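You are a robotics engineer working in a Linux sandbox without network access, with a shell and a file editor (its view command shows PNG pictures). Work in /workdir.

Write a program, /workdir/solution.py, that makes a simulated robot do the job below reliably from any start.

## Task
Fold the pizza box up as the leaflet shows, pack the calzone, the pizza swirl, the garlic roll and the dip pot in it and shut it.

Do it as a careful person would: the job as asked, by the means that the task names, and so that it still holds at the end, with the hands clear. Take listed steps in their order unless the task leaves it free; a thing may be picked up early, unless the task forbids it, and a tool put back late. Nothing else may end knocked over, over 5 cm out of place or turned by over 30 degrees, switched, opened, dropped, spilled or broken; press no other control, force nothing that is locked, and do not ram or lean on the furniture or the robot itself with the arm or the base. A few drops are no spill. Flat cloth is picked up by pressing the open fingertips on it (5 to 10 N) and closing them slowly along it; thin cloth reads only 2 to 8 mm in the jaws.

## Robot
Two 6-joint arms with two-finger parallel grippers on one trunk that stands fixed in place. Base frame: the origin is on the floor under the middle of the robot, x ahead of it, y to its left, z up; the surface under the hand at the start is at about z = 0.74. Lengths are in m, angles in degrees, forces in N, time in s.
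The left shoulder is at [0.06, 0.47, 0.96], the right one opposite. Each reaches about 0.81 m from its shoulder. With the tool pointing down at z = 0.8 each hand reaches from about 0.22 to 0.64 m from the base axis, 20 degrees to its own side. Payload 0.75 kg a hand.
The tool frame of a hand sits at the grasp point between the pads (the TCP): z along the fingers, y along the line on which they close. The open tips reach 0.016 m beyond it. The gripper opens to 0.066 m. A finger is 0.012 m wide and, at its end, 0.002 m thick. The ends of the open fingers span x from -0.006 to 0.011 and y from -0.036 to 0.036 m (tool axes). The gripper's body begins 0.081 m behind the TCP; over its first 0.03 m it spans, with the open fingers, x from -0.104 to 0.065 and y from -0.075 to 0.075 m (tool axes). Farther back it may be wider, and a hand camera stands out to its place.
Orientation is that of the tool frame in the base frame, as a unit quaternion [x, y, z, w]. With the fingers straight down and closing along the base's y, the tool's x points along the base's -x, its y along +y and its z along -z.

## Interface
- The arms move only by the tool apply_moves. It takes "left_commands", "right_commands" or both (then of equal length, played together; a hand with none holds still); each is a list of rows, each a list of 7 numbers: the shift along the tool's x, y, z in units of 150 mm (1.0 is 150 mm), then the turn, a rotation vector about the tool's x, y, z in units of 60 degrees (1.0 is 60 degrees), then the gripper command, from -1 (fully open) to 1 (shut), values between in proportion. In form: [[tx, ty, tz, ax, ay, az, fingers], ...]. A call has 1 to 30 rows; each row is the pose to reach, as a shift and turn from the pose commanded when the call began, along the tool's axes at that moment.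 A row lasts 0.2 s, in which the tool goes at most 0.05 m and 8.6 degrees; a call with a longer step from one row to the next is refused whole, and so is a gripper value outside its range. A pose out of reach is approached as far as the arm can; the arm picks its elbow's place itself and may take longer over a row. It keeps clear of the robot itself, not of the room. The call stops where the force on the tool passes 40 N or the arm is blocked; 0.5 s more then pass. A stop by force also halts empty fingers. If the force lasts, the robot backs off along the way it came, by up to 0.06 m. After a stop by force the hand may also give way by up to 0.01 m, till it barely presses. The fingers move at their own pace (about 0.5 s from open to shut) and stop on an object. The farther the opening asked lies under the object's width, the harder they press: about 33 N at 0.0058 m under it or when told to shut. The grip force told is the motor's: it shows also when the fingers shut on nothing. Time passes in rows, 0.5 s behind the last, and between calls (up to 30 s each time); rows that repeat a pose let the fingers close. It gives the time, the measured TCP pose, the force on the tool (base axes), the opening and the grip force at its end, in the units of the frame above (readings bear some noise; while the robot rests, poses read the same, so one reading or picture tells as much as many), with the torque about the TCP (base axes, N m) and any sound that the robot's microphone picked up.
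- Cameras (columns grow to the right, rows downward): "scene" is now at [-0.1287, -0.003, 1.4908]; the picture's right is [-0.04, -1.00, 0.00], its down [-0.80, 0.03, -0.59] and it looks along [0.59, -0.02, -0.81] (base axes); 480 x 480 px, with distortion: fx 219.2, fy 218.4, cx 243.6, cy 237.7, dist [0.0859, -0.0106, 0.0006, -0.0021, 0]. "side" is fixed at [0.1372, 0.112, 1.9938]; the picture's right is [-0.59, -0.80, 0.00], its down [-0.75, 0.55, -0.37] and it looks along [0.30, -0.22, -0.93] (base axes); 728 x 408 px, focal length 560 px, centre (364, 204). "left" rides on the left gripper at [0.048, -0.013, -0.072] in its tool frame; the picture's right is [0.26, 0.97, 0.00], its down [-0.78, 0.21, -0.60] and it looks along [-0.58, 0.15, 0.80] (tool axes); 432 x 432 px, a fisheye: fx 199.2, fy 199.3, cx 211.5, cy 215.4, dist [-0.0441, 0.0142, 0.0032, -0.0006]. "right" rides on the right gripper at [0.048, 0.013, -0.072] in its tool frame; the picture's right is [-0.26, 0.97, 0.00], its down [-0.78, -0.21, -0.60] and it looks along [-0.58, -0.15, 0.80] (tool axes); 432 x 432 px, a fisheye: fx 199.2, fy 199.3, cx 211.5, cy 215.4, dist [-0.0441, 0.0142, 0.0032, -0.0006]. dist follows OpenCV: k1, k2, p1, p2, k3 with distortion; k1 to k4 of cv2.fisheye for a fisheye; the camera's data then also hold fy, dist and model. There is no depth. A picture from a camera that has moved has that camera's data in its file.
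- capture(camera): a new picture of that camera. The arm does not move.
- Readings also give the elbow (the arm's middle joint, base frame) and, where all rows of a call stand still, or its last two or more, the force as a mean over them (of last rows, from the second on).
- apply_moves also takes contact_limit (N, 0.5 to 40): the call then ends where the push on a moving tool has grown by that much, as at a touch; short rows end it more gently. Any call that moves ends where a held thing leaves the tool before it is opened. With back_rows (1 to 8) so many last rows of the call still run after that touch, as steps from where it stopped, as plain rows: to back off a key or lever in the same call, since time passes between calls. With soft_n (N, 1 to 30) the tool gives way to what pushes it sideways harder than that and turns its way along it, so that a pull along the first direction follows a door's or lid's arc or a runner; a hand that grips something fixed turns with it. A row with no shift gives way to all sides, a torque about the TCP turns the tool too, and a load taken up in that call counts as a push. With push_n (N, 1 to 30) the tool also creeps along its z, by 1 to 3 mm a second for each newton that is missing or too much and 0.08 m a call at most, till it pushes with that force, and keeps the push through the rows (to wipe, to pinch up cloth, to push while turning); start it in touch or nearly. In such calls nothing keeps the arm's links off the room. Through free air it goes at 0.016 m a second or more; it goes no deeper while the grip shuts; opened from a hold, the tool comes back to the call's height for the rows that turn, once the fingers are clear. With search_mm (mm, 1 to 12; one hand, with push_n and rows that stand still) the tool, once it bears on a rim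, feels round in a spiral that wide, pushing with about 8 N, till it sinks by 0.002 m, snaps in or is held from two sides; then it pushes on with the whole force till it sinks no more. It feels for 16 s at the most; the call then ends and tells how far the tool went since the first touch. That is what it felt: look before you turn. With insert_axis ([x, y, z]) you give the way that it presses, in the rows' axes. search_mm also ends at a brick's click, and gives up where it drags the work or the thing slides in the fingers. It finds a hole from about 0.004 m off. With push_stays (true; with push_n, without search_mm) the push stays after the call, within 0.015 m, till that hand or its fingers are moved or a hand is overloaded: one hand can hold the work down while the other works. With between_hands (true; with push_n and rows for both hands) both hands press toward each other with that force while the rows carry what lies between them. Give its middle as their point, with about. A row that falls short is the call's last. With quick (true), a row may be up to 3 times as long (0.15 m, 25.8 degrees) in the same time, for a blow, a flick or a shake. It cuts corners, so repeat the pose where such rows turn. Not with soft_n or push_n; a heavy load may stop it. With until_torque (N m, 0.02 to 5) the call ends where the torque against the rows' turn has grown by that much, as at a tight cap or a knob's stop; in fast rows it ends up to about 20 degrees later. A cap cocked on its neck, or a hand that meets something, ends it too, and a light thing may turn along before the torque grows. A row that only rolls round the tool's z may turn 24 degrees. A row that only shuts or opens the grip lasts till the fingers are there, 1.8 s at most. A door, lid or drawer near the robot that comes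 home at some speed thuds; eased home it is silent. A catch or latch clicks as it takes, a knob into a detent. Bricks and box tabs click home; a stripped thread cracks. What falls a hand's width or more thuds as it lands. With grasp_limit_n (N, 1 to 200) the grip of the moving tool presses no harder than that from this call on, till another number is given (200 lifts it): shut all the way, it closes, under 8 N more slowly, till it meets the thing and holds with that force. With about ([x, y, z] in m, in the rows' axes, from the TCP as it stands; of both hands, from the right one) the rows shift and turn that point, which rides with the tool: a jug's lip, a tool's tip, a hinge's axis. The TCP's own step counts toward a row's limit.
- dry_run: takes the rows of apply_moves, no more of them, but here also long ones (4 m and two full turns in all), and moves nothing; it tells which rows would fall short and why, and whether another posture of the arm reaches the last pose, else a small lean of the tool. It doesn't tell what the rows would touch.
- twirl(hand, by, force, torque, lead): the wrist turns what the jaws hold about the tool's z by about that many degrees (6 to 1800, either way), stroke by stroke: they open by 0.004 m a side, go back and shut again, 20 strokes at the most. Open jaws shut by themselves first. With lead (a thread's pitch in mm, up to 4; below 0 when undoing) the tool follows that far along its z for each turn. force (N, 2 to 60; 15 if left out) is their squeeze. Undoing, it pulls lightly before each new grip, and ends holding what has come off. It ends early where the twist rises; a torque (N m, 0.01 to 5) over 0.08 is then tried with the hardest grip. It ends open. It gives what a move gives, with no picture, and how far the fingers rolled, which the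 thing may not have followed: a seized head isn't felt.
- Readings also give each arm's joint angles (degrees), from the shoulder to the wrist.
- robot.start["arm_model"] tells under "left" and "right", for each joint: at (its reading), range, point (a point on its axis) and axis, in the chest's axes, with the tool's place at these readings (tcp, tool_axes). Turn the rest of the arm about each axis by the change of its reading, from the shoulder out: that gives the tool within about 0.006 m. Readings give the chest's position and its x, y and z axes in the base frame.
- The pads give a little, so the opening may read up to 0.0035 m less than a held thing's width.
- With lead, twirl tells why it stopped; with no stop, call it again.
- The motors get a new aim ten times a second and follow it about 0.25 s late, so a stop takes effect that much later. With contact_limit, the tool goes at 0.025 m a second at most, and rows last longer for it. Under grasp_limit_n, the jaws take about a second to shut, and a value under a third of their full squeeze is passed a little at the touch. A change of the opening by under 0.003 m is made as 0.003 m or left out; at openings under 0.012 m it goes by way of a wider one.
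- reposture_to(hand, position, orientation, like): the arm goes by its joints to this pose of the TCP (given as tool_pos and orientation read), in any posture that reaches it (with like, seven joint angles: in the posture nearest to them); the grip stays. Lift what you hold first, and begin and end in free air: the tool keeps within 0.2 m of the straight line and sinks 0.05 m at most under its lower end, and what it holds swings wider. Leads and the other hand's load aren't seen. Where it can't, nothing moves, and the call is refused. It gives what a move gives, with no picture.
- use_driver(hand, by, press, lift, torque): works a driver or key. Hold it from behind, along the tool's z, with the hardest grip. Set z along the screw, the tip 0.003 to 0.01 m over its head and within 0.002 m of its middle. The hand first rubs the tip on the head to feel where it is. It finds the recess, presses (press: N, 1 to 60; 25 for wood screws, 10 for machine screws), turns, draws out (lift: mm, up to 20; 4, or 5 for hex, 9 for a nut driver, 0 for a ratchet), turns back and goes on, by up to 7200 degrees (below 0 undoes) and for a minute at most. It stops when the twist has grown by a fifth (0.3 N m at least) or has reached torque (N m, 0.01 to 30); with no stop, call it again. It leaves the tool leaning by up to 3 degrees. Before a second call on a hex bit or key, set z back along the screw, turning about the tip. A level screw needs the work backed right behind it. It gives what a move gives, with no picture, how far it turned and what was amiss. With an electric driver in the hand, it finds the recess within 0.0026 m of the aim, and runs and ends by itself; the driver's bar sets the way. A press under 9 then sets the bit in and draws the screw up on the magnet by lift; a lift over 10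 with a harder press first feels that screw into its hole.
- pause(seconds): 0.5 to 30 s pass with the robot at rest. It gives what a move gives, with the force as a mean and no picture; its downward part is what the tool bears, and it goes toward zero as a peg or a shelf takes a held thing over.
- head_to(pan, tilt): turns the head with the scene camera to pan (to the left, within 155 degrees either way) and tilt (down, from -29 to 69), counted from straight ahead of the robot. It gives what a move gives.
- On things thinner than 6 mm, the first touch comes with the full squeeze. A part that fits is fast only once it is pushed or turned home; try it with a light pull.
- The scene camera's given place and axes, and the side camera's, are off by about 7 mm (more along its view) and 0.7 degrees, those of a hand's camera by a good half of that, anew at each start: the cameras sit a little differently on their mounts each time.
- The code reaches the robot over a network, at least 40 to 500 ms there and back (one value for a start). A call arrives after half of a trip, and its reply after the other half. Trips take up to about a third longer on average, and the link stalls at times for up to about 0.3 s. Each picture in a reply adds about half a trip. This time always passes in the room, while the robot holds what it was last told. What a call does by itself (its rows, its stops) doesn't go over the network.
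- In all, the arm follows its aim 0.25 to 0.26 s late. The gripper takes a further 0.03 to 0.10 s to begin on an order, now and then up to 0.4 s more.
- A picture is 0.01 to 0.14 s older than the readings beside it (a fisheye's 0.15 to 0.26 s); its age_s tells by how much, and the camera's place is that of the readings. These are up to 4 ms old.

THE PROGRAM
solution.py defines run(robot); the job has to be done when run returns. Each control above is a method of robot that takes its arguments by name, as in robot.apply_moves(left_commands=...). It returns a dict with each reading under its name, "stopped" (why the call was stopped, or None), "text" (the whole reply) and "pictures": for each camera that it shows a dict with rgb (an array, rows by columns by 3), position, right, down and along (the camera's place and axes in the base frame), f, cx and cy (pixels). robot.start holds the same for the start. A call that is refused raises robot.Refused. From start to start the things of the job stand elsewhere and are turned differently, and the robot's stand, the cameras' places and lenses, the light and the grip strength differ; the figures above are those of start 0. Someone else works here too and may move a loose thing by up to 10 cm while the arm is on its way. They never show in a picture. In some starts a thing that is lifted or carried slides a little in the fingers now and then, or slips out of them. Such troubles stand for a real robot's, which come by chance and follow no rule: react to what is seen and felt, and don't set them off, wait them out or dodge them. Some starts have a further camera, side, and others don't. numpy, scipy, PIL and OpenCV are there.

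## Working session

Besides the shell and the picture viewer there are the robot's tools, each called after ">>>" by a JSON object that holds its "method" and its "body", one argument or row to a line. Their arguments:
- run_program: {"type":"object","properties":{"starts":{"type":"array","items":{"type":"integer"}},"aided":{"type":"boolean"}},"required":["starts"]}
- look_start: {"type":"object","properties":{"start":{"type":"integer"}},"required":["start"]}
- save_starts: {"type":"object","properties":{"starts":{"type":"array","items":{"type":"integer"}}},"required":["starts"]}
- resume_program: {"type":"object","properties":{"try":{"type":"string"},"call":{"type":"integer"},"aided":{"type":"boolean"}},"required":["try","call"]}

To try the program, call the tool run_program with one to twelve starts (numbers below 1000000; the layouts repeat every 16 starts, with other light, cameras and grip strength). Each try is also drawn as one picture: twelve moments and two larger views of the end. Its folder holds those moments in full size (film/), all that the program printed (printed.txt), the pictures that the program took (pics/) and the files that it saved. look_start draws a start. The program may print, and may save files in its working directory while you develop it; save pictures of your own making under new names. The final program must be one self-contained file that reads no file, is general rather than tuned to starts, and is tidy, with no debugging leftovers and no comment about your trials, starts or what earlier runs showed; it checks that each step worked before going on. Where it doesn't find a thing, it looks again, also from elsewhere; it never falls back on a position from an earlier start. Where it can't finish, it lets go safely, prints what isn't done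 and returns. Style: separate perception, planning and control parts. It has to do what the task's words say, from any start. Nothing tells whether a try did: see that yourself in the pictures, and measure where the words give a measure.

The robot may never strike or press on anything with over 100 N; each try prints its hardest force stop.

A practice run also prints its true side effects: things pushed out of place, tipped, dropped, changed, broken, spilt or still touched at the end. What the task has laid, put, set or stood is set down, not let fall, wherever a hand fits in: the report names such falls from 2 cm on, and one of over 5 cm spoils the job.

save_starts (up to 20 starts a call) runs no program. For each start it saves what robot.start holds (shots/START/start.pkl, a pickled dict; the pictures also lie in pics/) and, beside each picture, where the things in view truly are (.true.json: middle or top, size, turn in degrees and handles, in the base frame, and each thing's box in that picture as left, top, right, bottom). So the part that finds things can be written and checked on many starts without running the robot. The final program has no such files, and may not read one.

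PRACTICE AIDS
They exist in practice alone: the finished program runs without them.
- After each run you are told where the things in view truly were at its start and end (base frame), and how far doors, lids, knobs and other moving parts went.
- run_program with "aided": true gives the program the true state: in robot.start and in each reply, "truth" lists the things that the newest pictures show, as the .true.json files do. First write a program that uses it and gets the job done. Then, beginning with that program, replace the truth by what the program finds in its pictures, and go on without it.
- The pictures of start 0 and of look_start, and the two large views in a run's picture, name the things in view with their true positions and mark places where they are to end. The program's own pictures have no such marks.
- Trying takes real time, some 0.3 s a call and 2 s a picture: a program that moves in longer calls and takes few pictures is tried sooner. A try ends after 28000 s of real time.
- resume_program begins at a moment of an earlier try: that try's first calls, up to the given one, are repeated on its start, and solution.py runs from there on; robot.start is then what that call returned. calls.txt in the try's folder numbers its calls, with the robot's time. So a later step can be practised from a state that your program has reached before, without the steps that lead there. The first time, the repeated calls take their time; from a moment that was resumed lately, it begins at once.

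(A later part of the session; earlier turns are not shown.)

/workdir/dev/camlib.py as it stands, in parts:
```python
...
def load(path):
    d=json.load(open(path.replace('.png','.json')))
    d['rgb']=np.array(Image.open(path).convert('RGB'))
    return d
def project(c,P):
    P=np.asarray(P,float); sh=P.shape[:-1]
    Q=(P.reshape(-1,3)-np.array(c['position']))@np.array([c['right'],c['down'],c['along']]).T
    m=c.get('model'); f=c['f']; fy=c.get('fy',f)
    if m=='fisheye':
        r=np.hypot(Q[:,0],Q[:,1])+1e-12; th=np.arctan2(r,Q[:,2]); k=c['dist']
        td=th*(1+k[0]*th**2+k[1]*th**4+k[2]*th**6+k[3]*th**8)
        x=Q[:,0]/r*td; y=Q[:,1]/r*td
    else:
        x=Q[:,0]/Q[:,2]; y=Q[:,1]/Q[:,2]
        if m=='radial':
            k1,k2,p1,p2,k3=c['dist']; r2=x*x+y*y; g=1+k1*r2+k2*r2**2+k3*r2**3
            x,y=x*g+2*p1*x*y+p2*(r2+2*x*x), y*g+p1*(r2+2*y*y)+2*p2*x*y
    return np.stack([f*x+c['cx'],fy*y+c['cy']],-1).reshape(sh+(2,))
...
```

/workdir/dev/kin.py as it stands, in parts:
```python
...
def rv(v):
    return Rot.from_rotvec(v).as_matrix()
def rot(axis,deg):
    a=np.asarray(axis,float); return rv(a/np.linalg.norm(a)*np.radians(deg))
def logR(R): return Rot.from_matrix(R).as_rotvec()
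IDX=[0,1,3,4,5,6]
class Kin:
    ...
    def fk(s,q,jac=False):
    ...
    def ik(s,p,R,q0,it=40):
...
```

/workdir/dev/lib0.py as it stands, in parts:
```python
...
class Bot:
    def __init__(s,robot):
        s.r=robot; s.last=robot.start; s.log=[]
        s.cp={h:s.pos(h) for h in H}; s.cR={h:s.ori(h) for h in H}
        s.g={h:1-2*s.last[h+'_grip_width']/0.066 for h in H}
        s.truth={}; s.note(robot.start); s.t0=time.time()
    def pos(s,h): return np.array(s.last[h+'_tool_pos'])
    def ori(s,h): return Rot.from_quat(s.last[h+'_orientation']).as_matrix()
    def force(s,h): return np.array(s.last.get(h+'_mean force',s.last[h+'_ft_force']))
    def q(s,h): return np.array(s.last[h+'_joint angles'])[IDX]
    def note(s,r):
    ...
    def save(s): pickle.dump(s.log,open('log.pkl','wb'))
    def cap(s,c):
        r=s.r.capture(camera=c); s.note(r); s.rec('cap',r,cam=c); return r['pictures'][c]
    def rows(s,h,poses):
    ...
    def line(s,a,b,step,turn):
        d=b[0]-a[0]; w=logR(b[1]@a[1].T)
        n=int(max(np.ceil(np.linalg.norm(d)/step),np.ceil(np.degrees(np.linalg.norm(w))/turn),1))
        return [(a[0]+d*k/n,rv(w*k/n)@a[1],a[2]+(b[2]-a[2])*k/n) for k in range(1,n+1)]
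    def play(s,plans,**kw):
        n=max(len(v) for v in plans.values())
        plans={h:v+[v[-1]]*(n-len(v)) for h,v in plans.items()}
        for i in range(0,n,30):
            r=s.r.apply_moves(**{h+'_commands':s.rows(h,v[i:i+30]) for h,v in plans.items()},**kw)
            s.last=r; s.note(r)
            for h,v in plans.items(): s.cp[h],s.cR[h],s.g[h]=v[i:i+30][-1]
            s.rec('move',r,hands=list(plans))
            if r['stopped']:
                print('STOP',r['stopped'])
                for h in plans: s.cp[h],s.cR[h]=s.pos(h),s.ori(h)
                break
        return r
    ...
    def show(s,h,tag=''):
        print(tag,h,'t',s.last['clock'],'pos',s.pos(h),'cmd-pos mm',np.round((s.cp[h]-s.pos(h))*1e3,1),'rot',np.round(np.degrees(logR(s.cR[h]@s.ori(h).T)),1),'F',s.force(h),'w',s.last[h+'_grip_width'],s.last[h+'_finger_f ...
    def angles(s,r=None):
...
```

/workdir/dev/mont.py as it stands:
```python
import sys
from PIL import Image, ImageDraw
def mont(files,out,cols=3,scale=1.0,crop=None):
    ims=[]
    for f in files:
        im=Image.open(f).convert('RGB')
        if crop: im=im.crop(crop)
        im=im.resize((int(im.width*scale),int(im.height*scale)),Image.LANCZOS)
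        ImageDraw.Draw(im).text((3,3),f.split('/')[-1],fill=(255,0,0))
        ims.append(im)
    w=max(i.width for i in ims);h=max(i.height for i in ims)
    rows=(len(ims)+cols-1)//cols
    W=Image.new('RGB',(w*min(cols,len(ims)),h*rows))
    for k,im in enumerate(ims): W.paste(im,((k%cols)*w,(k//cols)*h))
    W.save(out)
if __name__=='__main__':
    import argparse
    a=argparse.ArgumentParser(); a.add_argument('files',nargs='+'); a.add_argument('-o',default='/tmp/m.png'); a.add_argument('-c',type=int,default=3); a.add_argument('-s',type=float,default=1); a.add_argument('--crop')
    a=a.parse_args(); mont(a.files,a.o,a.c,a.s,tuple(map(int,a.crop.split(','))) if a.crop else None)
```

>>> {"method": "run_program", "body": {
  "starts": [0],
  "aided": true
}}

```text
start 0: the program ran to its end; ended at 49 s after 29 calls; force stops 0; side effects: none; picture: runs/007_start0/film.png
truly, at the start (base frame, m): pizza box middle [0.423, -0.202, 0.741], turned -170.0 degrees; calzone middle [0.406, 0.088, 0.762], turned -84.0 degrees; pizza box inside top [0.424, -0.204, 0.743], turned -170.0 degrees; pizza swirl middle [0.486, 0.088, 0.76], turned -50.0 degrees; garlic roll middle [0.566, 0.088, 0.762], turned -90.0 degrees; dip pot middle [0.644, 0.089, 0.762], turned -80.0 degrees; pizza box right side middle [0.309, -0.221, 0.741], turned to 0.0 degrees (shut 90.0, open 0.0); pizza box right back ear middle [0.33, -0.34, 0.741], turned to 0.0 degrees (shut 90.0, open 0.0); pizza box right front ear middle [0.289, -0.101, 0.741], turned to -0.0 degrees (shut 90.0, open 0.0); pizza box back wall middle [0.444, -0.321, 0.741], turned to -0.0 degrees (shut 90.0, open 0.0); pizza box front wall middle [0.403, -0.083, 0.741], turned to -0.0 degrees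 (shut 90.0, open 0.0); pizza box wall top middle [0.399, -0.056, 0.741], turned to -0.0 degrees (shut 90.0, open 0.0); pizza box left side middle [0.538, -0.183, 0.741], turned to 0.0 degrees (shut 90.0, open 0.0); pizza box inner wall middle [0.394, -0.03, 0.741], turned to 0.0 degrees (shut 90.0, open 0.0); pizza box left back ear middle [0.557, -0.302, 0.741], turned to 0.0 degrees (shut 90.0, open 0.0); pizza box left front ear middle [0.517, -0.062, 0.741], turned to -0.0 degrees (shut 90.0, open 0.0)
truly, at the end (base frame, m): pizza box middle [0.398, -0.202, 0.742], turned -170.0 degrees; calzone middle [0.406, 0.088, 0.762], turned -84.0 degrees; pizza box inside top [0.398, -0.204, 0.743], turned -170.0 degrees; pizza swirl middle [0.486, 0.088, 0.76], turned -50.0 degrees; garlic roll middle [0.566, 0.088, 0.762], turned -90.0 degrees; dip pot middle [0.644, 0.089, 0.762], turned -80.0 degrees; pizza box right side middle [0.284, -0.222, 0.742], turned to 1.4 degrees (shut 90.0, open 0.0); pizza box right front ear middle [0.263, -0.101, 0.742], turned to -0.0 degrees (shut 90.0, open 0.0); pizza box right back ear middle [0.304, -0.34, 0.742], turned to 0.1 degrees (shut 90.0, open 0.0); pizza box front wall middle [0.377, -0.083, 0.742], turned to 0.1 degrees (shut 90.0, open 0.0); pizza box wall top middle [0.372, -0.056, 0.742], turned to -0.0 degrees (shut 90.0, open 0.0); pizza box back wall middle [0.418, -0.321, 0.742], turned to -0.0 degrees (shut 90.0, open 0.0); pizza box inner wall middle [0.368, -0.03, 0.742], turned to -0.0 degrees (shut 90.0, open 0.0); pizza box left side middle [0.512, -0.183, 0.742], turned to 0.0 degrees (shut 90.0, open 0.0); pizza box left front ear middle [0.491, -0.062, 0.742], turned to 0.0 degrees (shut 90.0, open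 0.0); pizza box right lid wing middle [0.334, -0.456, 0.742], turned to 0.0 degrees (shut 90.0, open 0.0)
truly, parts that move: pizza box right side turns from 90 (shut) to 0 (open) degrees: 0 at the start, 0 to 1.4 on the way, 1.4 at the end; pizza box right back ear turns from 90 (shut) to 0 (open) degrees: 0 at the start, 0 to 0.1 on the way, 0.1 at the end; pizza box right front ear turns from 90 (shut) to 0 (open) degrees: -0 at the start, -0 to -0 on the way, -0 at the end; pizza box back wall turns from 90 (shut) to 0 (open) degrees: -0 at the start, -0 to 0.1 on the way, -0 at the end; pizza box front wall turns from 90 (shut) to 0 (open) degrees: -0 at the start, -0 to 0.2 on the way, 0.1 at the end; pizza box wall top turns from 90 (shut) to 0 (open) degrees: -0 at the start, -0 to -0 on the way, -0 at the end; pizza box left side turns from 90 (shut) to 0 (open) degrees: 0 at the start, 0 to 0 on the way, 0 at the end; pizza box inner wall turns from 90 (shut) to 0 (open) degrees: 0 at the start, 0 to 0 on the way, -0 at the end
ght hand): the force on the tool changed by as much as was asked; the commanded pose now lies on the row's line, as far along as the tool got
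touch right t 10.4 pos [ 0.3922 -0.2697  0.7597] cmd-pos mm [0. 0. 0.] rot [0. 0. 0.] F [-0.1  0.3 -0.4] w 0.0503 0.8 
push right t 12.4 pos [ 0.3931 -0.2693  0.7596] cmd-pos mm [-0.9 -0.4  0.1] rot [-0.1  0.2  0.1] F [-3.4  -1.57  6.89] w 0.0495 0.0 
dragged right t 15.4 pos [ 0.3653 -0.2704  0.7599] cmd-pos mm [-13.1   0.7  -0.2] rot [-0.9  1.5  0.4] F [9.63 1.56 7.73] w 0.0495 0.0 
   {} {'centre': [0.399, -0.202, 0.741], 'yaw': -170.0, 'tilt': 0}
up right t 17.9 pos [ 0.3503 -0.2735  0.7985] cmd-pos mm [ 1.9  3.8 11.2] rot [ 0.6 -0.7 -0.2] F [ 3.32  0.73 -4.79] w 0.05 0.1 
   {} {'centre': [0.396, -0.202, 0.741], 'yaw': -170.0, 'tilt': 0}
over right t 24.2 pos [ 0.2756 -0.2038  0.7766] cmd-pos mm [-2.7  3.9  9.1] rot [0.9 0.  0.5] F [ 3.8   4.72 -5.33] w 0.0655 0.1 
   {} {'centre': [0.396, -0.202, 0.741], 'yaw': -170.0, 'tilt': 0}
STOP stopped in row 5 (right hand): the force on the tool changed by as much as was asked; the commanded pose now lies on the row's line, as far along as the tool got
touch right t 31.9 pos [ 0.278  -0.2016  0.7559] cmd-pos mm [0. 0. 0.] rot [0. 0. 0.] F [-1.5 -1.8 -1.1] w 0.0655 0.1 
push right t 33.8 pos [ 0.2779 -0.2019  0.7534] cmd-pos mm [0.1 0.3 2.5] rot [ 0.3 -0.  -0.5] F [-1.68 -3.68  3.02] w 0.0655 0.0 
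closed right t 35.6 pos [ 0.2781 -0.2012  0.7527] cmd-pos mm [-0.1 -0.4  3.2] rot [ 0.1  0.  -0.4] F [-2.18 -4.18  4.06] w 0.0555 0.0 
   {} {'centre': [0.396, -0.202, 0.741], 'yaw': -170.0, 'tilt': 0}
rot15 right t 38.3 pos [ 0.2784 -0.1992  0.76  ] cmd-pos mm [ 2.7 -1.8  3.7] rot [ 0.   0.1 -0.3] F [-4.48 -4.41  2.79] w 0.05 0.1 
   {'right side': 1.4} {'centre': [0.398, -0.202, 0.742], 'yaw': -170.0, 'tilt': 0}
rot30 right t 41.2 pos [ 0.2838 -0.1986  0.7675] cmd-pos mm [ 2.4 -1.6  2.9] rot [ 0.  -0.  -0.2] F [-5.71 -4.53  2.64] w 0.05 0.1 
   {'right side': 1.4} {'centre': [0.398, -0.202, 0.742], 'yaw': -170.0, 'tilt': 0}
rot45 right t 44.2 pos [ 0.2905 -0.1968  0.7719] cmd-pos mm [ 2.2 -2.2  3.6] rot [ 0.1  0.  -0.5] F [-6.32 -4.39  2.99] w 0.05 0.1 
   {'right side': 1.4} {'centre': [0.398, -0.202, 0.742], 'yaw': -170.0, 'tilt': 0}
released right t 48.2 pos [ 0.2882 -0.1979  0.8258] cmd-pos mm [ 4.5 -1.1 11.7] rot [ 0.2 -1.2 -0.8] F [-1.07 -0.09 -5.55] w 0.066 0.0 
   {'right side': 1.4} {'centre': [0.398, -0.202, 0.742], 'yaw': -170.0, 'tilt': 0}
wall 30.560478925704956
```

```bash
cd /workdir; F=($(ls runs/007_start0/pics/*_right.png)); python3 dev/mont.py ${F[3]} ${F[4]} ${F[5]} -c 3 -s 1.2
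```

```text
(no output)
```

View /tmp/m.png

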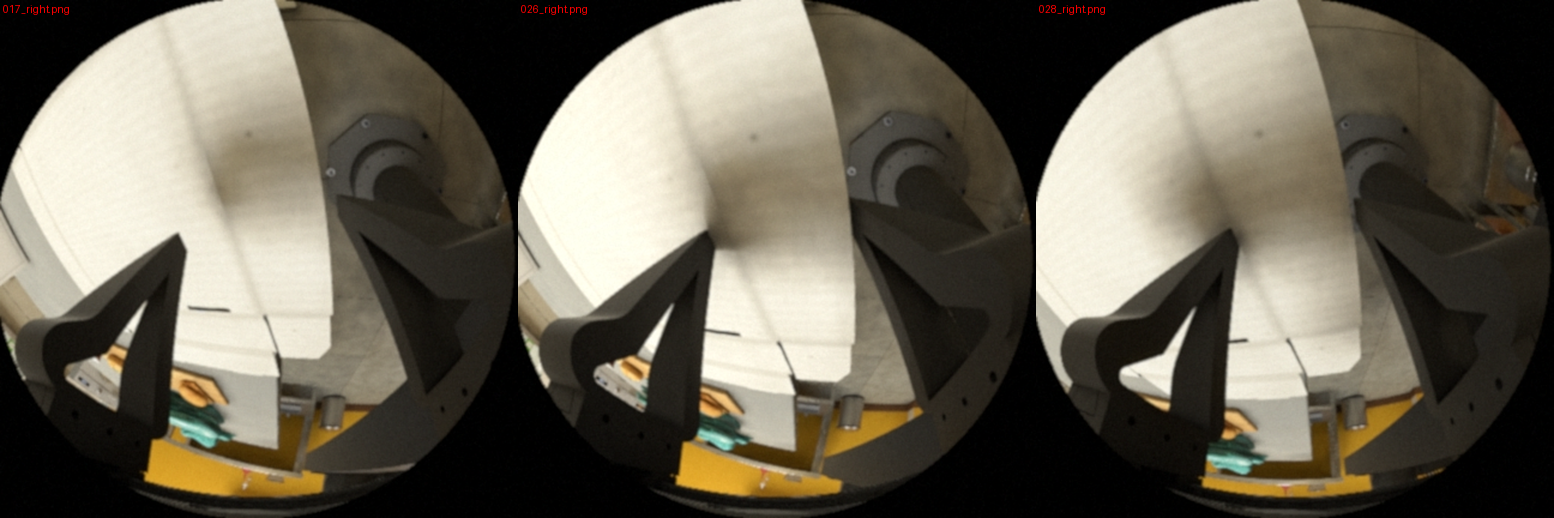

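```bash
cd /workdir; cat >> dev/camlib.py <<'EOF'
def rays(c,uv):
    uv=np.asarray(uv,float).reshape(-1,2); f=c['f']; fy=c.get('fy',f)
    x=(uv[:,0]-c['cx'])/f; y=(uv[:,1]-c['cy'])/fy
    if c.get('model')=='fisheye':
        td=np.hypot(x,y)+1e-12; th=td.copy(); k=c['dist']
        for _ in range(8): th=td/(1+k[0]*th**2+k[1]*th**4+k[2]*th**6+k[3]*th**8)
        d=np.c_[x/td*np.sin(th),y/td*np.sin(th),np.cos(th)]
    else:
        if c.get('model')=='radial':
            p=cv2.undistortPoints(np.c_[x,y][:,None],np.eye(3),np.array(c['dist'],float))[:,0]; x,y=p.T
        d=np.c_[x,y,np.ones_like(x)]
    return d@np.array([c['right'],c['down'],c['along']])
EOF
python3 - <<'EOF'
import sys; sys.path.insert(0,'dev')
from lib0 import *
from camlib import *
img=np.full((900,1800,3),255,np.uint8)
for s in range(16):
    S=pickle.load(open(f'shots/{s}/start.pkl','rb'))
    for h in H:
        c=dict(S['pictures'][h]); R=Rot.from_quat(S[h+'_orientation']).as_matrix(); p=np.array(S[h+'_tool_pos'])
        c['position']=R.T@(np.array(c['position'])-p)
        for k in ('right','down','along'): c[k]=R.T@np.array(c[k])
        if s<3: print(h,c['position'],c['right'],c['down'],c['along'],c['f'],c['cx'],c['cy'])
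        g=cv2.resize(c['rgb'].mean(2).astype(np.float32),None,fx=3,fy=3,interpolation=cv2.INTER_CUBIC)
        cs,_=cv2.findContours((g<110).astype(np.uint8),cv2.RETR_LIST,cv2.CHAIN_APPROX_NONE)
        uv=(np.vstack([k[:,0] for k in cs if len(k)>400])+0.5)/3-0.5
        d=rays(c,uv)
        for j,sg in enumerate((-1,1)):
            t=(sg*0.033-c['position'][1])/d[:,1]; P=c['position']+d*t[:,None]; P=P[(t>0)&(abs(P[:,0])<0.045)&(P[:,2]>-0.06)&(P[:,2]<0.03)]
            col=(255,0,0) if h=='left' else (0,0,255)
            img[((0.03-P[:,2])*1e4).astype(int).clip(0,899),((P[:,0]+0.045)*1e4).astype(int)+900*j]=col
for j in (0,1):
    for x in range(-40,45,10): cv2.line(img,(450+x*10+900*j,0),(450+x*10+900*j,900),(0,160,0),1); cv2.putText(img,str(x),(452+x*10+900*j,15),0,0.5,(0,0,0))
for z in range(-50,30,10): cv2.line(img,(0,300-z*10),(1800,300-z*10),(0,160,0),1); cv2.putText(img,str(z),(2,298-z*10),0,0.5,(0,0,0))
Image.fromarray(img).save('/tmp/m.png')
EOF
```

```text
left [ 0.0485 -0.0118 -0.0727] [0.2569 0.9664 0.0013] [-0.7763  0.2071 -0.5955] [-0.5757  0.152   0.8034] 199.2 211.5 215.4
right [ 0.0486  0.0129 -0.0732] [-0.2569  0.9665  0.0015] [-0.7762 -0.2054 -0.5961] [-0.5758 -0.1544  0.8029] 199.2 211.5 215.4
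left [ 0.0487 -0.0141 -0.0731] [ 0.255   0.9669 -0.0008] [-0.7756  0.204  -0.5973] [-0.5774  0.1529  0.8021] 199.2 211.5 215.4
right [ 0.0477  0.0128 -0.0736] [-0.2561  0.9667  0.0004] [-0.776  -0.2052 -0.5965] [-0.5765 -0.1531  0.8026] 199.2 211.5 215.4
left [ 0.0494 -0.0132 -0.0732] [ 0.2557  0.9668 -0.0015] [-0.7766  0.2044 -0.5959] [-0.5758  0.1535  0.8031] 199.2 211.5 215.4
right [ 0.0481  0.0125 -0.0732] [-0.2562  0.9666 -0.0008] [-0.7761 -0.2061 -0.596 ] [-0.5762 -0.1521  0.803 ] 199.2 211.5 215.4
```

View /tmp/m.png

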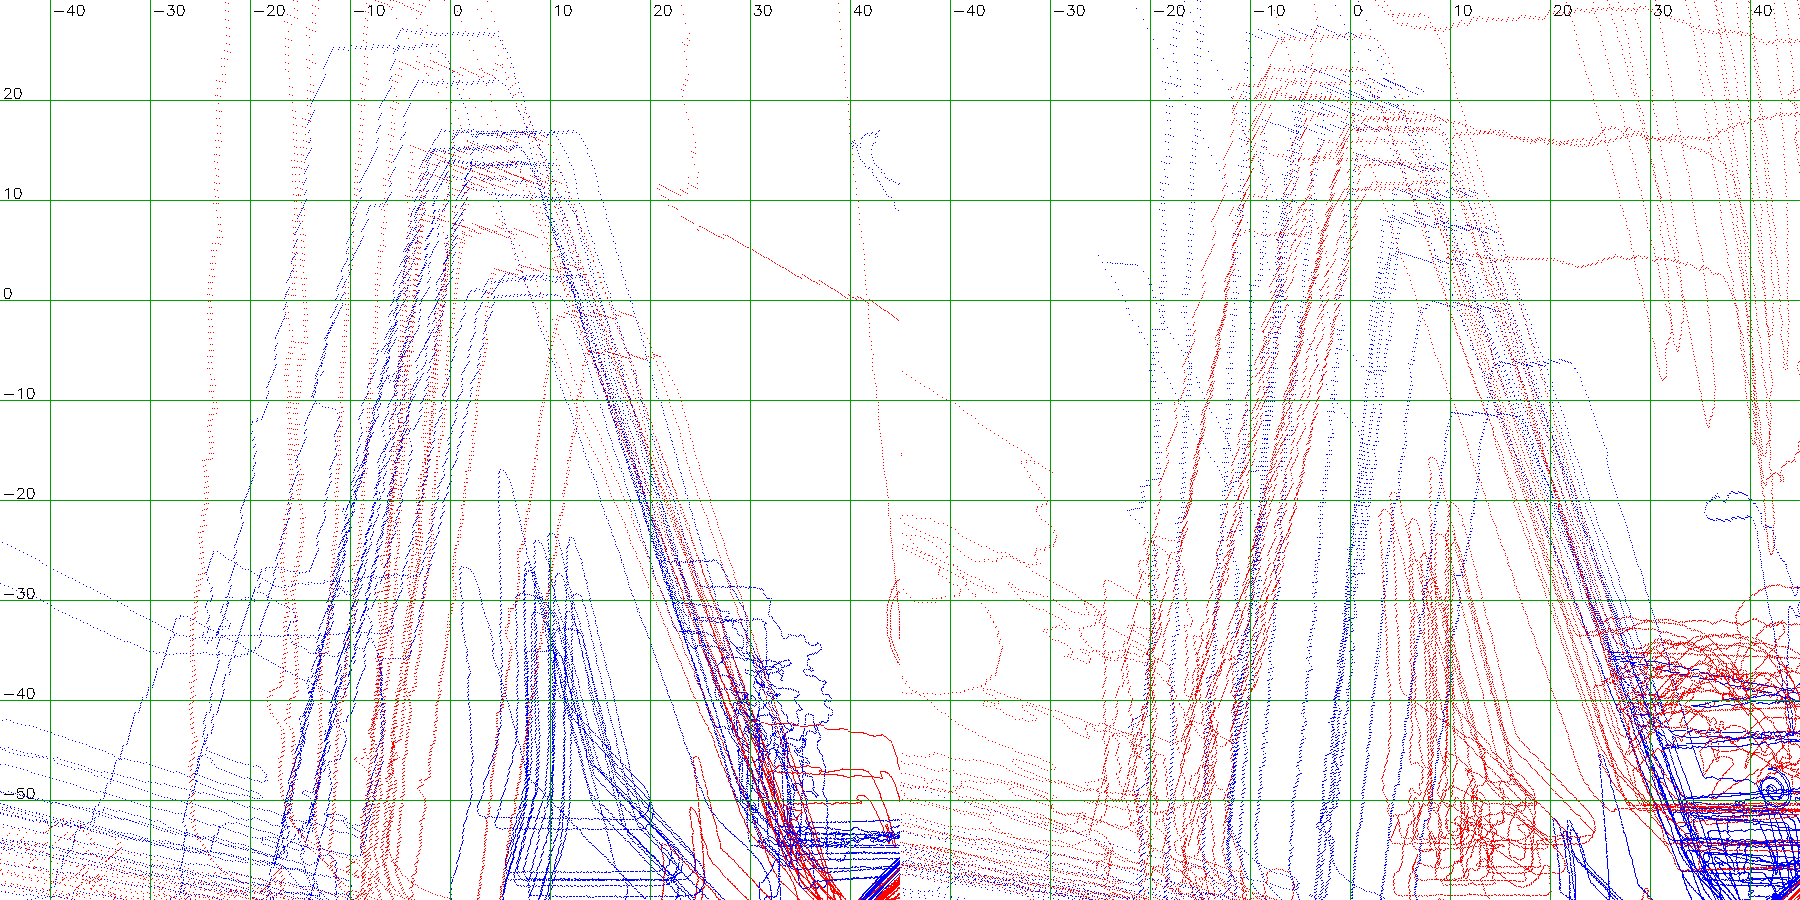

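```bash
cd /workdir; cat > dev/lib.py <<'EOF'
import numpy as np, pickle, time
from kin import *
np.set_printoptions(precision=4,suppress=True,linewidth=200)
H=('left','right')
X,Y,Z=np.eye(3)
DOWN=np.diag([-1.,1,-1])
def G(w): return float(np.clip(1-2*w/0.066,-1,1))
def interp(a,b,step,turn):
    d=b[0]-a[0]; w=logR(b[1]@a[1].T)
    n=int(max(np.ceil(np.linalg.norm(d)/step),np.ceil(np.degrees(np.linalg.norm(w))/turn),1))
    return [(a[0]+d*k/n,rv(w*k/n)@a[1],a[2]+(b[2]-a[2])*k/n) for k in range(1,n+1)]
class Arm:
    def __init__(s,bot,h,model):
        s.b=bot; s.h=h; s.k=Kin(model)
        s.cp,s.cR=s.p,s.R; s.w=s.width
        s.lag=np.array([[-.2,-.8,-.4,-.5,-.2,-.3],[.2,.4,.5,.5,.2,.3]])
        s.qd=s.q; s.off=np.zeros(6); s.goal=(s.p,s.R)
    p=property(lambda s:np.array(s.b.last[s.h+'_tool_pos']))
    R=property(lambda s:Rot.from_quat(s.b.last[s.h+'_orientation']).as_matrix())
    width=property(lambda s:s.b.last[s.h+'_grip_width'])
    force=property(lambda s:np.array(s.b.last.get(s.h+'_mean force',s.b.last[s.h+'_ft_force'])))
    @property
    def q(s): return s.k.ik(s.p,s.R,np.array(s.b.last[s.h+'_joint angles'])[IDX])[0]
    def lead(s,path):
        out=[]; q=s.qd; s.run=np.zeros(6)
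        for p,R,w in path:
            qn,ep,er=s.k.ik(p,R,q)
            if ep>0.002 or er>1: print('IK short',s.h,p,ep,er)
            d=qn-q; q=qn
            s.run=np.where(d*s.run<0,0,s.run)+d
            k=np.clip(np.abs(d)/0.15,0,1)
            s.off=s.off+k*(np.where(d>0,s.lag[1],s.lag[0])-s.off)
            out.append(s.k.fk(q+s.off)+(w,))
        s.qd=q; s.goal=path[-1][:2]
        return out
    def rows(s,poses):
        return [list(s.cR.T@(p-s.cp)/0.15)+list(np.degrees(logR(s.cR.T@R))/60)+[G(w)] for p,R,w in poses]
    def learn(s):
        e=s.qd-s.q; o=s.off+e
        for i in range(6):
            if abs(s.run[i])>0.3 and abs(o[i])<3:
                j=int(s.run[i]>0); s.lag[j,i]+=0.7*(o[i]-s.lag[j,i])
    def err(s): return s.goal[0]-s.p, logR(s.goal[1]@s.R.T)
class Bot:
    def __init__(s,robot):
        s.r=robot; s.last=robot.start; s.log=[]; s.truth={}; s.t0=time.time()
        am=robot.start.get('arm_model') or pickle.load(open('/workdir/shots/0/start.pkl','rb'))['arm_model']
        s.arm={h:Arm(s,h,am[h]) for h in H}
        s.note(robot.start); s.rec('start',robot.start)
    def note(s,r):
        for t in r.get('truth') or []: s.truth[t['name'].replace('pizza box ','')]=t
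    def rec(s,kind,r,**kw):
        s.log.append(dict(kind=kind,r=r,cp={h:a.cp for h,a in s.arm.items()},cR={h:a.cR for h,a in s.arm.items()},goal={h:a.goal for h,a in s.arm.items()},**kw))
    def save(s): pickle.dump(s.log,open('log.pkl','wb')); print('wall',round(time.time()-s.t0))
    def cap(s,c):
        r=s.r.capture(camera=c); s.note(r); s.rec('cap',r,cam=c); return r['pictures'][c]
    def send(s,plans,**kw):
        n=max(len(v) for v in plans.values())
        plans={h:v+[v[-1]]*(n-len(v)) for h,v in plans.items()}
        for i in range(0,n,30):
            r=s.r.apply_moves(**{h+'_commands':s.arm[h].rows(v[i:i+30]) for h,v in plans.items()},**kw)
            s.last=r; s.note(r)
            for h,v in plans.items(): a=s.arm[h]; a.cp,a.cR,a.w=v[i:i+30][-1]
            s.rec('move',r,hands=list(plans))
            if 'sound' in r['text'] or 'heard' in r['text']: print('SOUND',[l for l in r['text'].split('\n') if 'sound' in l or 'heard' in l])
            if r['stopped']:
                print('STOP',r['stopped'])
                for h in plans: a=s.arm[h]; a.cp,a.cR=a.p,a.R; a.qd=a.q; a.off[:]=0; a.goal=(a.p,a.R)
                break
        return r
    def follow(s,h,way,step=0.025,turn=5,hold=1,free=False,**kw):
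        a=s.arm[h]; cur=a.goal+(a.w,); path=[]
        for p,R,w in way:
            nx=(cur[0] if p is None else np.array(p,float),cur[1] if R is None else R,cur[2] if w is None else w)
            path+=interp(cur,nx,step,turn); cur=nx
        plan=a.lead(path); r=s.send({h:plan+[plan[-1]]*hold},**kw)
        if free and not r['stopped']: a.learn()
        return r
    def go(s,h,p=None,R=None,w=None,**kw): return s.follow(h,[(p,R,w)],**kw)
    def trim(s,h,n=2,tol=0.0008):
        a=s.arm[h]
        for _ in range(n):
            e,w=a.err()
            if np.linalg.norm(e)<tol and np.linalg.norm(w)<0.007: break
            d=a.qd-a.q; o=a.off+d
            edge=np.where(d>0,np.maximum(o,a.lag[1]),np.minimum(o,a.lag[0]))
            a.off=a.off+np.clip(np.abs(d)/0.15,0,1)*(edge-a.off)
            s.send({h:[a.k.fk(a.qd+a.off)+(a.w,)]*2})
    def reach(s,h,p=None,R=None,w=None,n=2,**kw):
        s.go(h,p,R,w,free=True,**kw); s.trim(h,n)
    def show(s,h,tag=''):
        a=s.arm[h]; e,w=a.err()
        print(tag,h[0],'t',s.last['clock'],a.p,'err',np.round(e*1e3,1),np.round(np.degrees(w),1),'F',np.round(a.force,1),'w',a.width,s.last[h+'_finger_force'])
    def angles(s):
        print('     ',{n:t['now'] for n,t in s.truth.items() if 'now' in t and abs(t['now'])>0.7}, list(s.truth['pizza box'][k] for k in ('centre','yaw','tilt')))
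EOF
cat > solution.py <<'EOF'
import sys; sys.path.insert(0,'/workdir/dev')
from lib import *
def run(robot):
    b=Bot(robot); rng=np.random.default_rng(1)
    c=np.array(b.truth['pizza box']['centre'])
    h='right'
    for k in range(16):
        if k%4==0:
            p=c+[rng.uniform(-.1,.1),rng.uniform(-.15,.1),rng.uniform(.05,.08)]
            R=rot(Z,rng.uniform(-90,90))@rot(Y,rng.uniform(-20,20))@rot(X,rng.uniform(-20,20))@DOWN
        else:
            p=p+rng.uniform(-.01,.01,3); R=rv(rng.uniform(-.05,.05,3))@R
        b.go(h,p,R,free=True); b.show(h,'go  '); b.trim(h,1); b.show(h,'trim')
    print(b.arm[h].lag)
    b.reach(h,c+[0,-0.05,0.07],rot(Z,-90)@DOWN)
    for w in (0.066,0.05,0.03,0.015,0.0):
        b.go(h,w=w,hold=4); b.show(h); b.cap(h)
    b.reach(h,c+[0,0.05,0.12],DOWN,0.066)
    b.reach('left',c+[0,0.22,0.12],rot(X,-55)@rot(Z,-90)@DOWN)
    for yaw in (0,45,90,-45,-90):
        b.reach(h,None,rot(Z,yaw)@DOWN); b.cap('left'); b.cap('scene')
    b.save()
EOF
```

```text
(no output)
```

>>> {"method": "run_program", "body": {
  "starts": [9],
  "aided": true
}}

```text
start 9: the program ran to its end; ended at 107 s after 74 calls; force stops 0; side effects: none; picture: runs/008_start9/film.png
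truly, at the start (base frame, m): pizza box middle [0.403, -0.21, 0.741], turned 172.0 degrees; calzone middle [0.349, 0.12, 0.762], turned -84.0 degrees; pizza box inside top [0.403, -0.211, 0.743], turned 172.0 degrees; pizza swirl middle [0.429, 0.12, 0.76], turned -50.0 degrees; garlic roll middle [0.509, 0.121, 0.762], turned -90.0 degrees; dip pot middle [0.587, 0.122, 0.762], turned -80.0 degrees; cooling board middle [0.469, 0.121, 0.745], turned -90.0 degrees; folded class t-shirt middle [0.426, 0.323, 0.791], turned -90.0 degrees; pizza box right front ear middle [0.307, -0.072, 0.741], turned to -0.0 degrees (shut 90.0, open 0.0); folded class t-shirt middle [0.428, 0.33, 0.771], turned -89.0 degrees; pizza box right side middle [0.289, -0.193, 0.741], turned to 0.0 degrees (shut 90.0, open 0.0); pizza box inner wall middle [0.429, -0.036, 0.741], turned to 0.0 degrees (shut 90.0, open 0.0); folded class t-shirt middle [0.416, 0.324, 0.75], turned -91.0 degrees; pizza box wall top middle [0.425, -0.063, 0.741], turned to -0.0 degrees (shut 90.0, open 0.0); pizza box front wall middle [0.421, -0.09, 0.741], turned to -0.0 degrees (shut 90.0, open 0.0); pizza box right back ear middle [0.272, -0.312, 0.741], turned to 0.0 degrees (shut 90.0, open 0.0)
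truly, at the end (base frame, m): pizza box middle [0.403, -0.21, 0.741], turned 172.0 degrees; calzone middle [0.349, 0.12, 0.762], turned -84.0 degrees; pizza box inside top [0.403, -0.211, 0.743], turned 172.0 degrees; pizza swirl middle [0.429, 0.12, 0.76], turned -50.0 degrees; garlic roll middle [0.509, 0.121, 0.762], turned -90.0 degrees; dip pot middle [0.587, 0.122, 0.762], turned -80.0 degrees; pizza box inner wall middle [0.429, -0.036, 0.741], turned to 0.0 degrees (shut 90.0, open 0.0); pizza box front wall middle [0.421, -0.09, 0.741], turned to -0.0 degrees (shut 90.0, open 0.0); pizza box wall top middle [0.425, -0.063, 0.741], turned to -0.0 degrees (shut 90.0, open 0.0); pizza box right side middle [0.289, -0.193, 0.741], turned to 0.0 degrees (shut 90.0, open 0.0); cooling board middle [0.469, 0.121, 0.745], turned -90.0 degrees; pizza box right front ear middle [0.307, -0.072, 0.741], turned to -0.0 degrees (shut 90.0, open 0.0); pizza box left side middle [0.518, -0.226, 0.741], turned to 0.0 degrees (shut 90.0, open 0.0); pizza box left front ear middle [0.535, -0.105, 0.741], turned to -0.0 degrees (shut 90.0, open 0.0); pizza box back wall middle [0.386, -0.329, 0.741], turned to -0.0 degrees (shut 90.0, open 0.0); pizza box right back ear middle [0.272, -0.312, 0.741], turned to 0.0 degrees (shut 90.0, open 0.0)
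truly, parts that move: pizza box right front ear turns from 90 (shut) to 0 (open) degrees: -0 at the start, -0 to -0 on the way, -0 at the end; pizza box right side turns from 90 (shut) to 0 (open) degrees: 0 at the start, 0 to 0 on the way, 0 at the end; pizza box inner wall turns from 90 (shut) to 0 (open) degrees: 0 at the start, 0 to 0 on the way, 0 at the end; pizza box wall top turns from 90 (shut) to 0 (open) degrees: -0 at the start, -0 to -0 on the way, -0 at the end; pizza box front wall turns from 90 (shut) to 0 (open) degrees: -0 at the start, -0 to -0 on the way, -0 at the end; pizza box right back ear turns from 90 (shut) to 0 (open) degrees: 0 at the start, 0 to 0 on the way, 0 at the end; pizza box left front ear turns from 90 (shut) to 0 (open) degrees: -0 at the start, -0 to -0 on the way, -0 at the end; pizza box left side turns from 90 (shut) to 0 (open) degrees: 0 at the start, 0 to 0 on the way, 0 at the end
[ 0.1 -0.1 -0.2] F [ 9.1  6.8 -4.9] w 0.066 0.1
trim r t 25.6 [ 0.4866 -0.1917  0.814 ] err [1.7 1.  1.7] [ 0.2 -0.3  0. ] F [ 0.4  0.5 -5.4] w 0.066 0.0
go   r t 29.9 [ 0.3337 -0.1555  0.8133] err [-1.1  0.4 -1.8] [-0.2  0.3 -0.1] F [ 7.4  5.6 -5.4] w 0.066 0.0
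trim r t 31.0 [ 0.3325 -0.1556  0.8122] err [ 0.1  0.5 -0.7] [-0.1 -0.   0. ] F [0.6 0.1 3.4] w 0.066 0.2
go   r t 32.1 [ 0.3258 -0.164   0.8192] err [ 0.6  0.5 -0.6] [0.3 0.2 0.1] F [ 7.2  6.8 -3. ] w 0.066 0.1
trim r t 33.2 [ 0.325  -0.165   0.8192] err [ 1.4  1.5 -0.6] [ 0.2 -0.6 -0.1] F [-5.6 -4.4  2.1] w 0.066 0.1
go   r t 34.3 [ 0.322  -0.173   0.8216] err [-0.1 -0.3 -0.1] [ 0.1 -0.  -0.1] F [ 6.7  5.6 -5. ] w 0.066 0.0
trim r t 34.3 [ 0.322  -0.173   0.8216] err [-0.1 -0.3 -0.1] [ 0.1 -0.  -0.1] F [ 6.7  5.6 -5. ] w 0.066 0.0
go   r t 35.4 [ 0.3175 -0.1692  0.8283] err [-1.3 -1.3 -0.7] [-0.3  0.3 -0.2] F [ 7.7  4.7 -4.2] w 0.066 0.0
trim r t 36.5 [ 0.3149 -0.1719  0.8271] err [1.3 1.4 0.5] [ 0.2 -0.2 -0.1] F [ 6.8  5.1 -5. ] w 0.066 0.1
go   r t 43.0 [ 0.4797 -0.254   0.8074] err [ 2.2 -0.3  1.3] [ 0.1 -0.5 -0.2] F [-8.5 -3.2  1.2] w 0.066 0.1
trim r t 44.1 [ 0.4816 -0.255   0.8079] err [0.3 0.7 0.8] [ 0.2 -0.   0.1] F [-3.  -1.4 -0.3] w 0.066 0.1
go   r t 45.2 [ 0.4866 -0.2453  0.8111] err [ 1.9 -1.3  0.8] [-0.1  0.3 -0.1] F [-7.7 -5.5  1.4] w 0.066 0.0
trim r t 46.3 [ 0.4887 -0.2462  0.8115] err [-0.2 -0.4  0.4] [ 0.1 -0.3  0.3] F [-8.8 -4.7  0.8] w 0.066 0.2
go   r t 47.4 [ 0.4949 -0.2568  0.8162] err [0.2 1.4 2.2] [-0.  -0.5  0.2] F [ 0.1 -1.2 -5.3] w 0.066 0.1
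trim r t 48.5 [ 0.4959 -0.2563  0.8183] err [-0.8  0.9  0.1] [0.2 0.4 0.1] F [ 9.7  4.5 -4.3] w 0.066 0.1
go   r t 49.6 [ 0.4993 -0.2625  0.8159] err [-0.4  0.7  0.4] [0.  0.1 0.1] F [-9.1 -5.   1.2] w 0.066 0.1
trim r t 50.7 [ 0.4985 -0.2608  0.8164] err [ 0.4 -1.  -0.1] [-0.1  0.   0.1] F [-7.1 -5.1  1.2] w 0.066 0.0
[[-0.2264 -1.0097 -0.509  -1.3837 -0.3823  0.2947]
 [ 0.1243  0.3398  0.5495 -0.5633  0.0671  0.8247]]
 r t 56.3 [ 0.4027 -0.2612  0.8106] err [0.3 1.2 0.4] [ 0.6 -0.1 -0.2] F [-6.5 -3.7  1.4] w 0.066 0.1
 r t 58.5 [ 0.4041 -0.2613  0.8106] err [-1.1  1.3  0.4] [0.2 0.1 0. ] F [-2.4 -0.7  1.4] w 0.05 0.0
 r t 60.6 [ 0.4044 -0.2617  0.8106] err [-1.4  1.7  0.4] [0.4 0.2 0.3] F [-1.8 -0.9  1.4] w 0.0299 0.1
 r t 62.6 [ 0.4044 -0.2616  0.8106] err [-1.4  1.6  0.4] [0.4 0.2 0.3] F [-3.3 -1.6  1.3] w 0.015 0.0
 r t 64.6 [ 0.4036 -0.2623  0.8107] err [-0.6  2.3  0.3] [ 0.6 -0.1  0.2] F [-5.8 -2.8  1.3] w 0.0 24.1
wall 58
```

```bash
cd /workdir; head -22 runs/008_start9/printed.txt; F=($(ls runs/008_start9/pics/*_right.png)); G=($(ls runs/008_start9/pics/*_left.png)); python3 dev/mont.py ${F[1]} ${F[3]} ${F[5]} ${G[1]} ${G[3]} ${G[5]} -c 3 -s 1.4
```

```text
go   r t 4.3 [ 0.4033 -0.1205  0.7963] err [ 2.1 -1.9 -1. ] [-0.6 -0.5  0.1] F [-6.9 -6.1  1.9] w 0.066 0.1
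trim r t 5.4 [ 0.4058 -0.122   0.7951] err [-0.4 -0.4  0.2] [ 0.  -0.  -0.2] F [-8.8 -6.5  1.4] w 0.066 0.1
go   r t 6.5 [ 0.4106 -0.1243  0.7959] err [1.3 0.1 0.4] [ 0.2 -0.3  0. ] F [-9.  -8.4  1.5] w 0.066 0.1
trim r t 7.5 [ 0.4126 -0.1238  0.7961] err [-0.7 -0.4  0.2] [-0.1  0.2 -0. ] F [ 1.7  2.9 -0.7] w 0.066 0.1
go   r t 8.7 [ 0.4079 -0.1172  0.7923] err [ 0.6 -1.2  0.1] [-0.2  0.  -0.2] F [5.  3.2 0.7] w 0.066 0.0
trim r t 9.8 [ 0.4085 -0.119   0.7923] err [0.  0.6 0.1] [0.2 0.  0.2] F [ 1.1  0.9 -0.3] w 0.066 0.1
go   r t 10.8 [ 0.4031 -0.1237  0.7952] err [-0.5  0.5  2.2] [ 0.4  0.1 -0. ] F [ 7.6  8.8 -5.1] w 0.066 0.0
trim r t 11.9 [ 0.4021 -0.1232  0.7974] err [ 0.5  0.  -0. ] [ 0.  -0.   0.1] F [ 8.7  8.3 -4.5] w 0.066 0.2
go   r t 17.9 [ 0.4937 -0.1777  0.806 ] err [ 1.6 -1.1  1.2] [ 0.  -0.7  0.2] F [-8.5 -6.7  2. ] w 0.066 0.1
trim r t 19.0 [ 0.4956 -0.1782  0.806 ] err [-0.3 -0.6  1.2] [-0.2  0.1 -0.2] F [ 9.2  7.2 -4.3] w 0.066 0.0
go   r t 20.1 [ 0.4954 -0.1875  0.8082] err [0.3 1.  1.5] [-0.  -0.6  0.1] F [10.   7.2 -4.8] w 0.066 0.0
trim r t 21.2 [ 0.4952 -0.1879  0.8097] err [0.5 1.4 0. ] [-0.2  0.   0.1] F [10.6  7.  -4.9] w 0.066 0.0
go   r t 22.3 [ 0.4865 -0.1863  0.8096] err [-0.1  0.4 -0.7] [-0.4  0.1  0.5] F [ 8.7  6.4 -5.4] w 0.066 0.0
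trim r t 23.4 [ 0.4859 -0.1868  0.8092] err [ 0.5  0.9 -0.3] [ 0.2  0.1 -0.4] F [-5.4 -6.6  2.3] w 0.066 0.0
go   r t 24.5 [ 0.4868 -0.1915  0.8135] err [1.5 0.8 2.2] [ 0.1 -0.1 -0.2] F [ 9.1  6.8 -4.9] w 0.066 0.1
trim r t 25.6 [ 0.4866 -0.1917  0.814 ] err [1.7 1.  1.7] [ 0.2 -0.3  0. ] F [ 0.4  0.5 -5.4] w 0.066 0.0
go   r t 29.9 [ 0.3337 -0.1555  0.8133] err [-1.1  0.4 -1.8] [-0.2  0.3 -0.1] F [ 7.4  5.6 -5.4] w 0.066 0.0
trim r t 31.0 [ 0.3325 -0.1556  0.8122] err [ 0.1  0.5 -0.7] [-0.1 -0.   0. ] F [0.6 0.1 3.4] w 0.066 0.2
go   r t 32.1 [ 0.3258 -0.164   0.8192] err [ 0.6  0.5 -0.6] [0.3 0.2 0.1] F [ 7.2  6.8 -3. ] w 0.066 0.1
trim r t 33.2 [ 0.325  -0.165   0.8192] err [ 1.4  1.5 -0.6] [ 0.2 -0.6 -0.1] F [-5.6 -4.4  2.1] w 0.066 0.1
go   r t 34.3 [ 0.322  -0.173   0.8216] err [-0.1 -0.3 -0.1] [ 0.1 -0.  -0.1] F [ 6.7  5.6 -5. ] w 0.066 0.0
trim r t 34.3 [ 0.322  -0.173   0.8216] err [-0.1 -0.3 -0.1] [ 0.1 -0.  -0.1] F [ 6.7  5.6 -5. ] w 0.066 0.0
```

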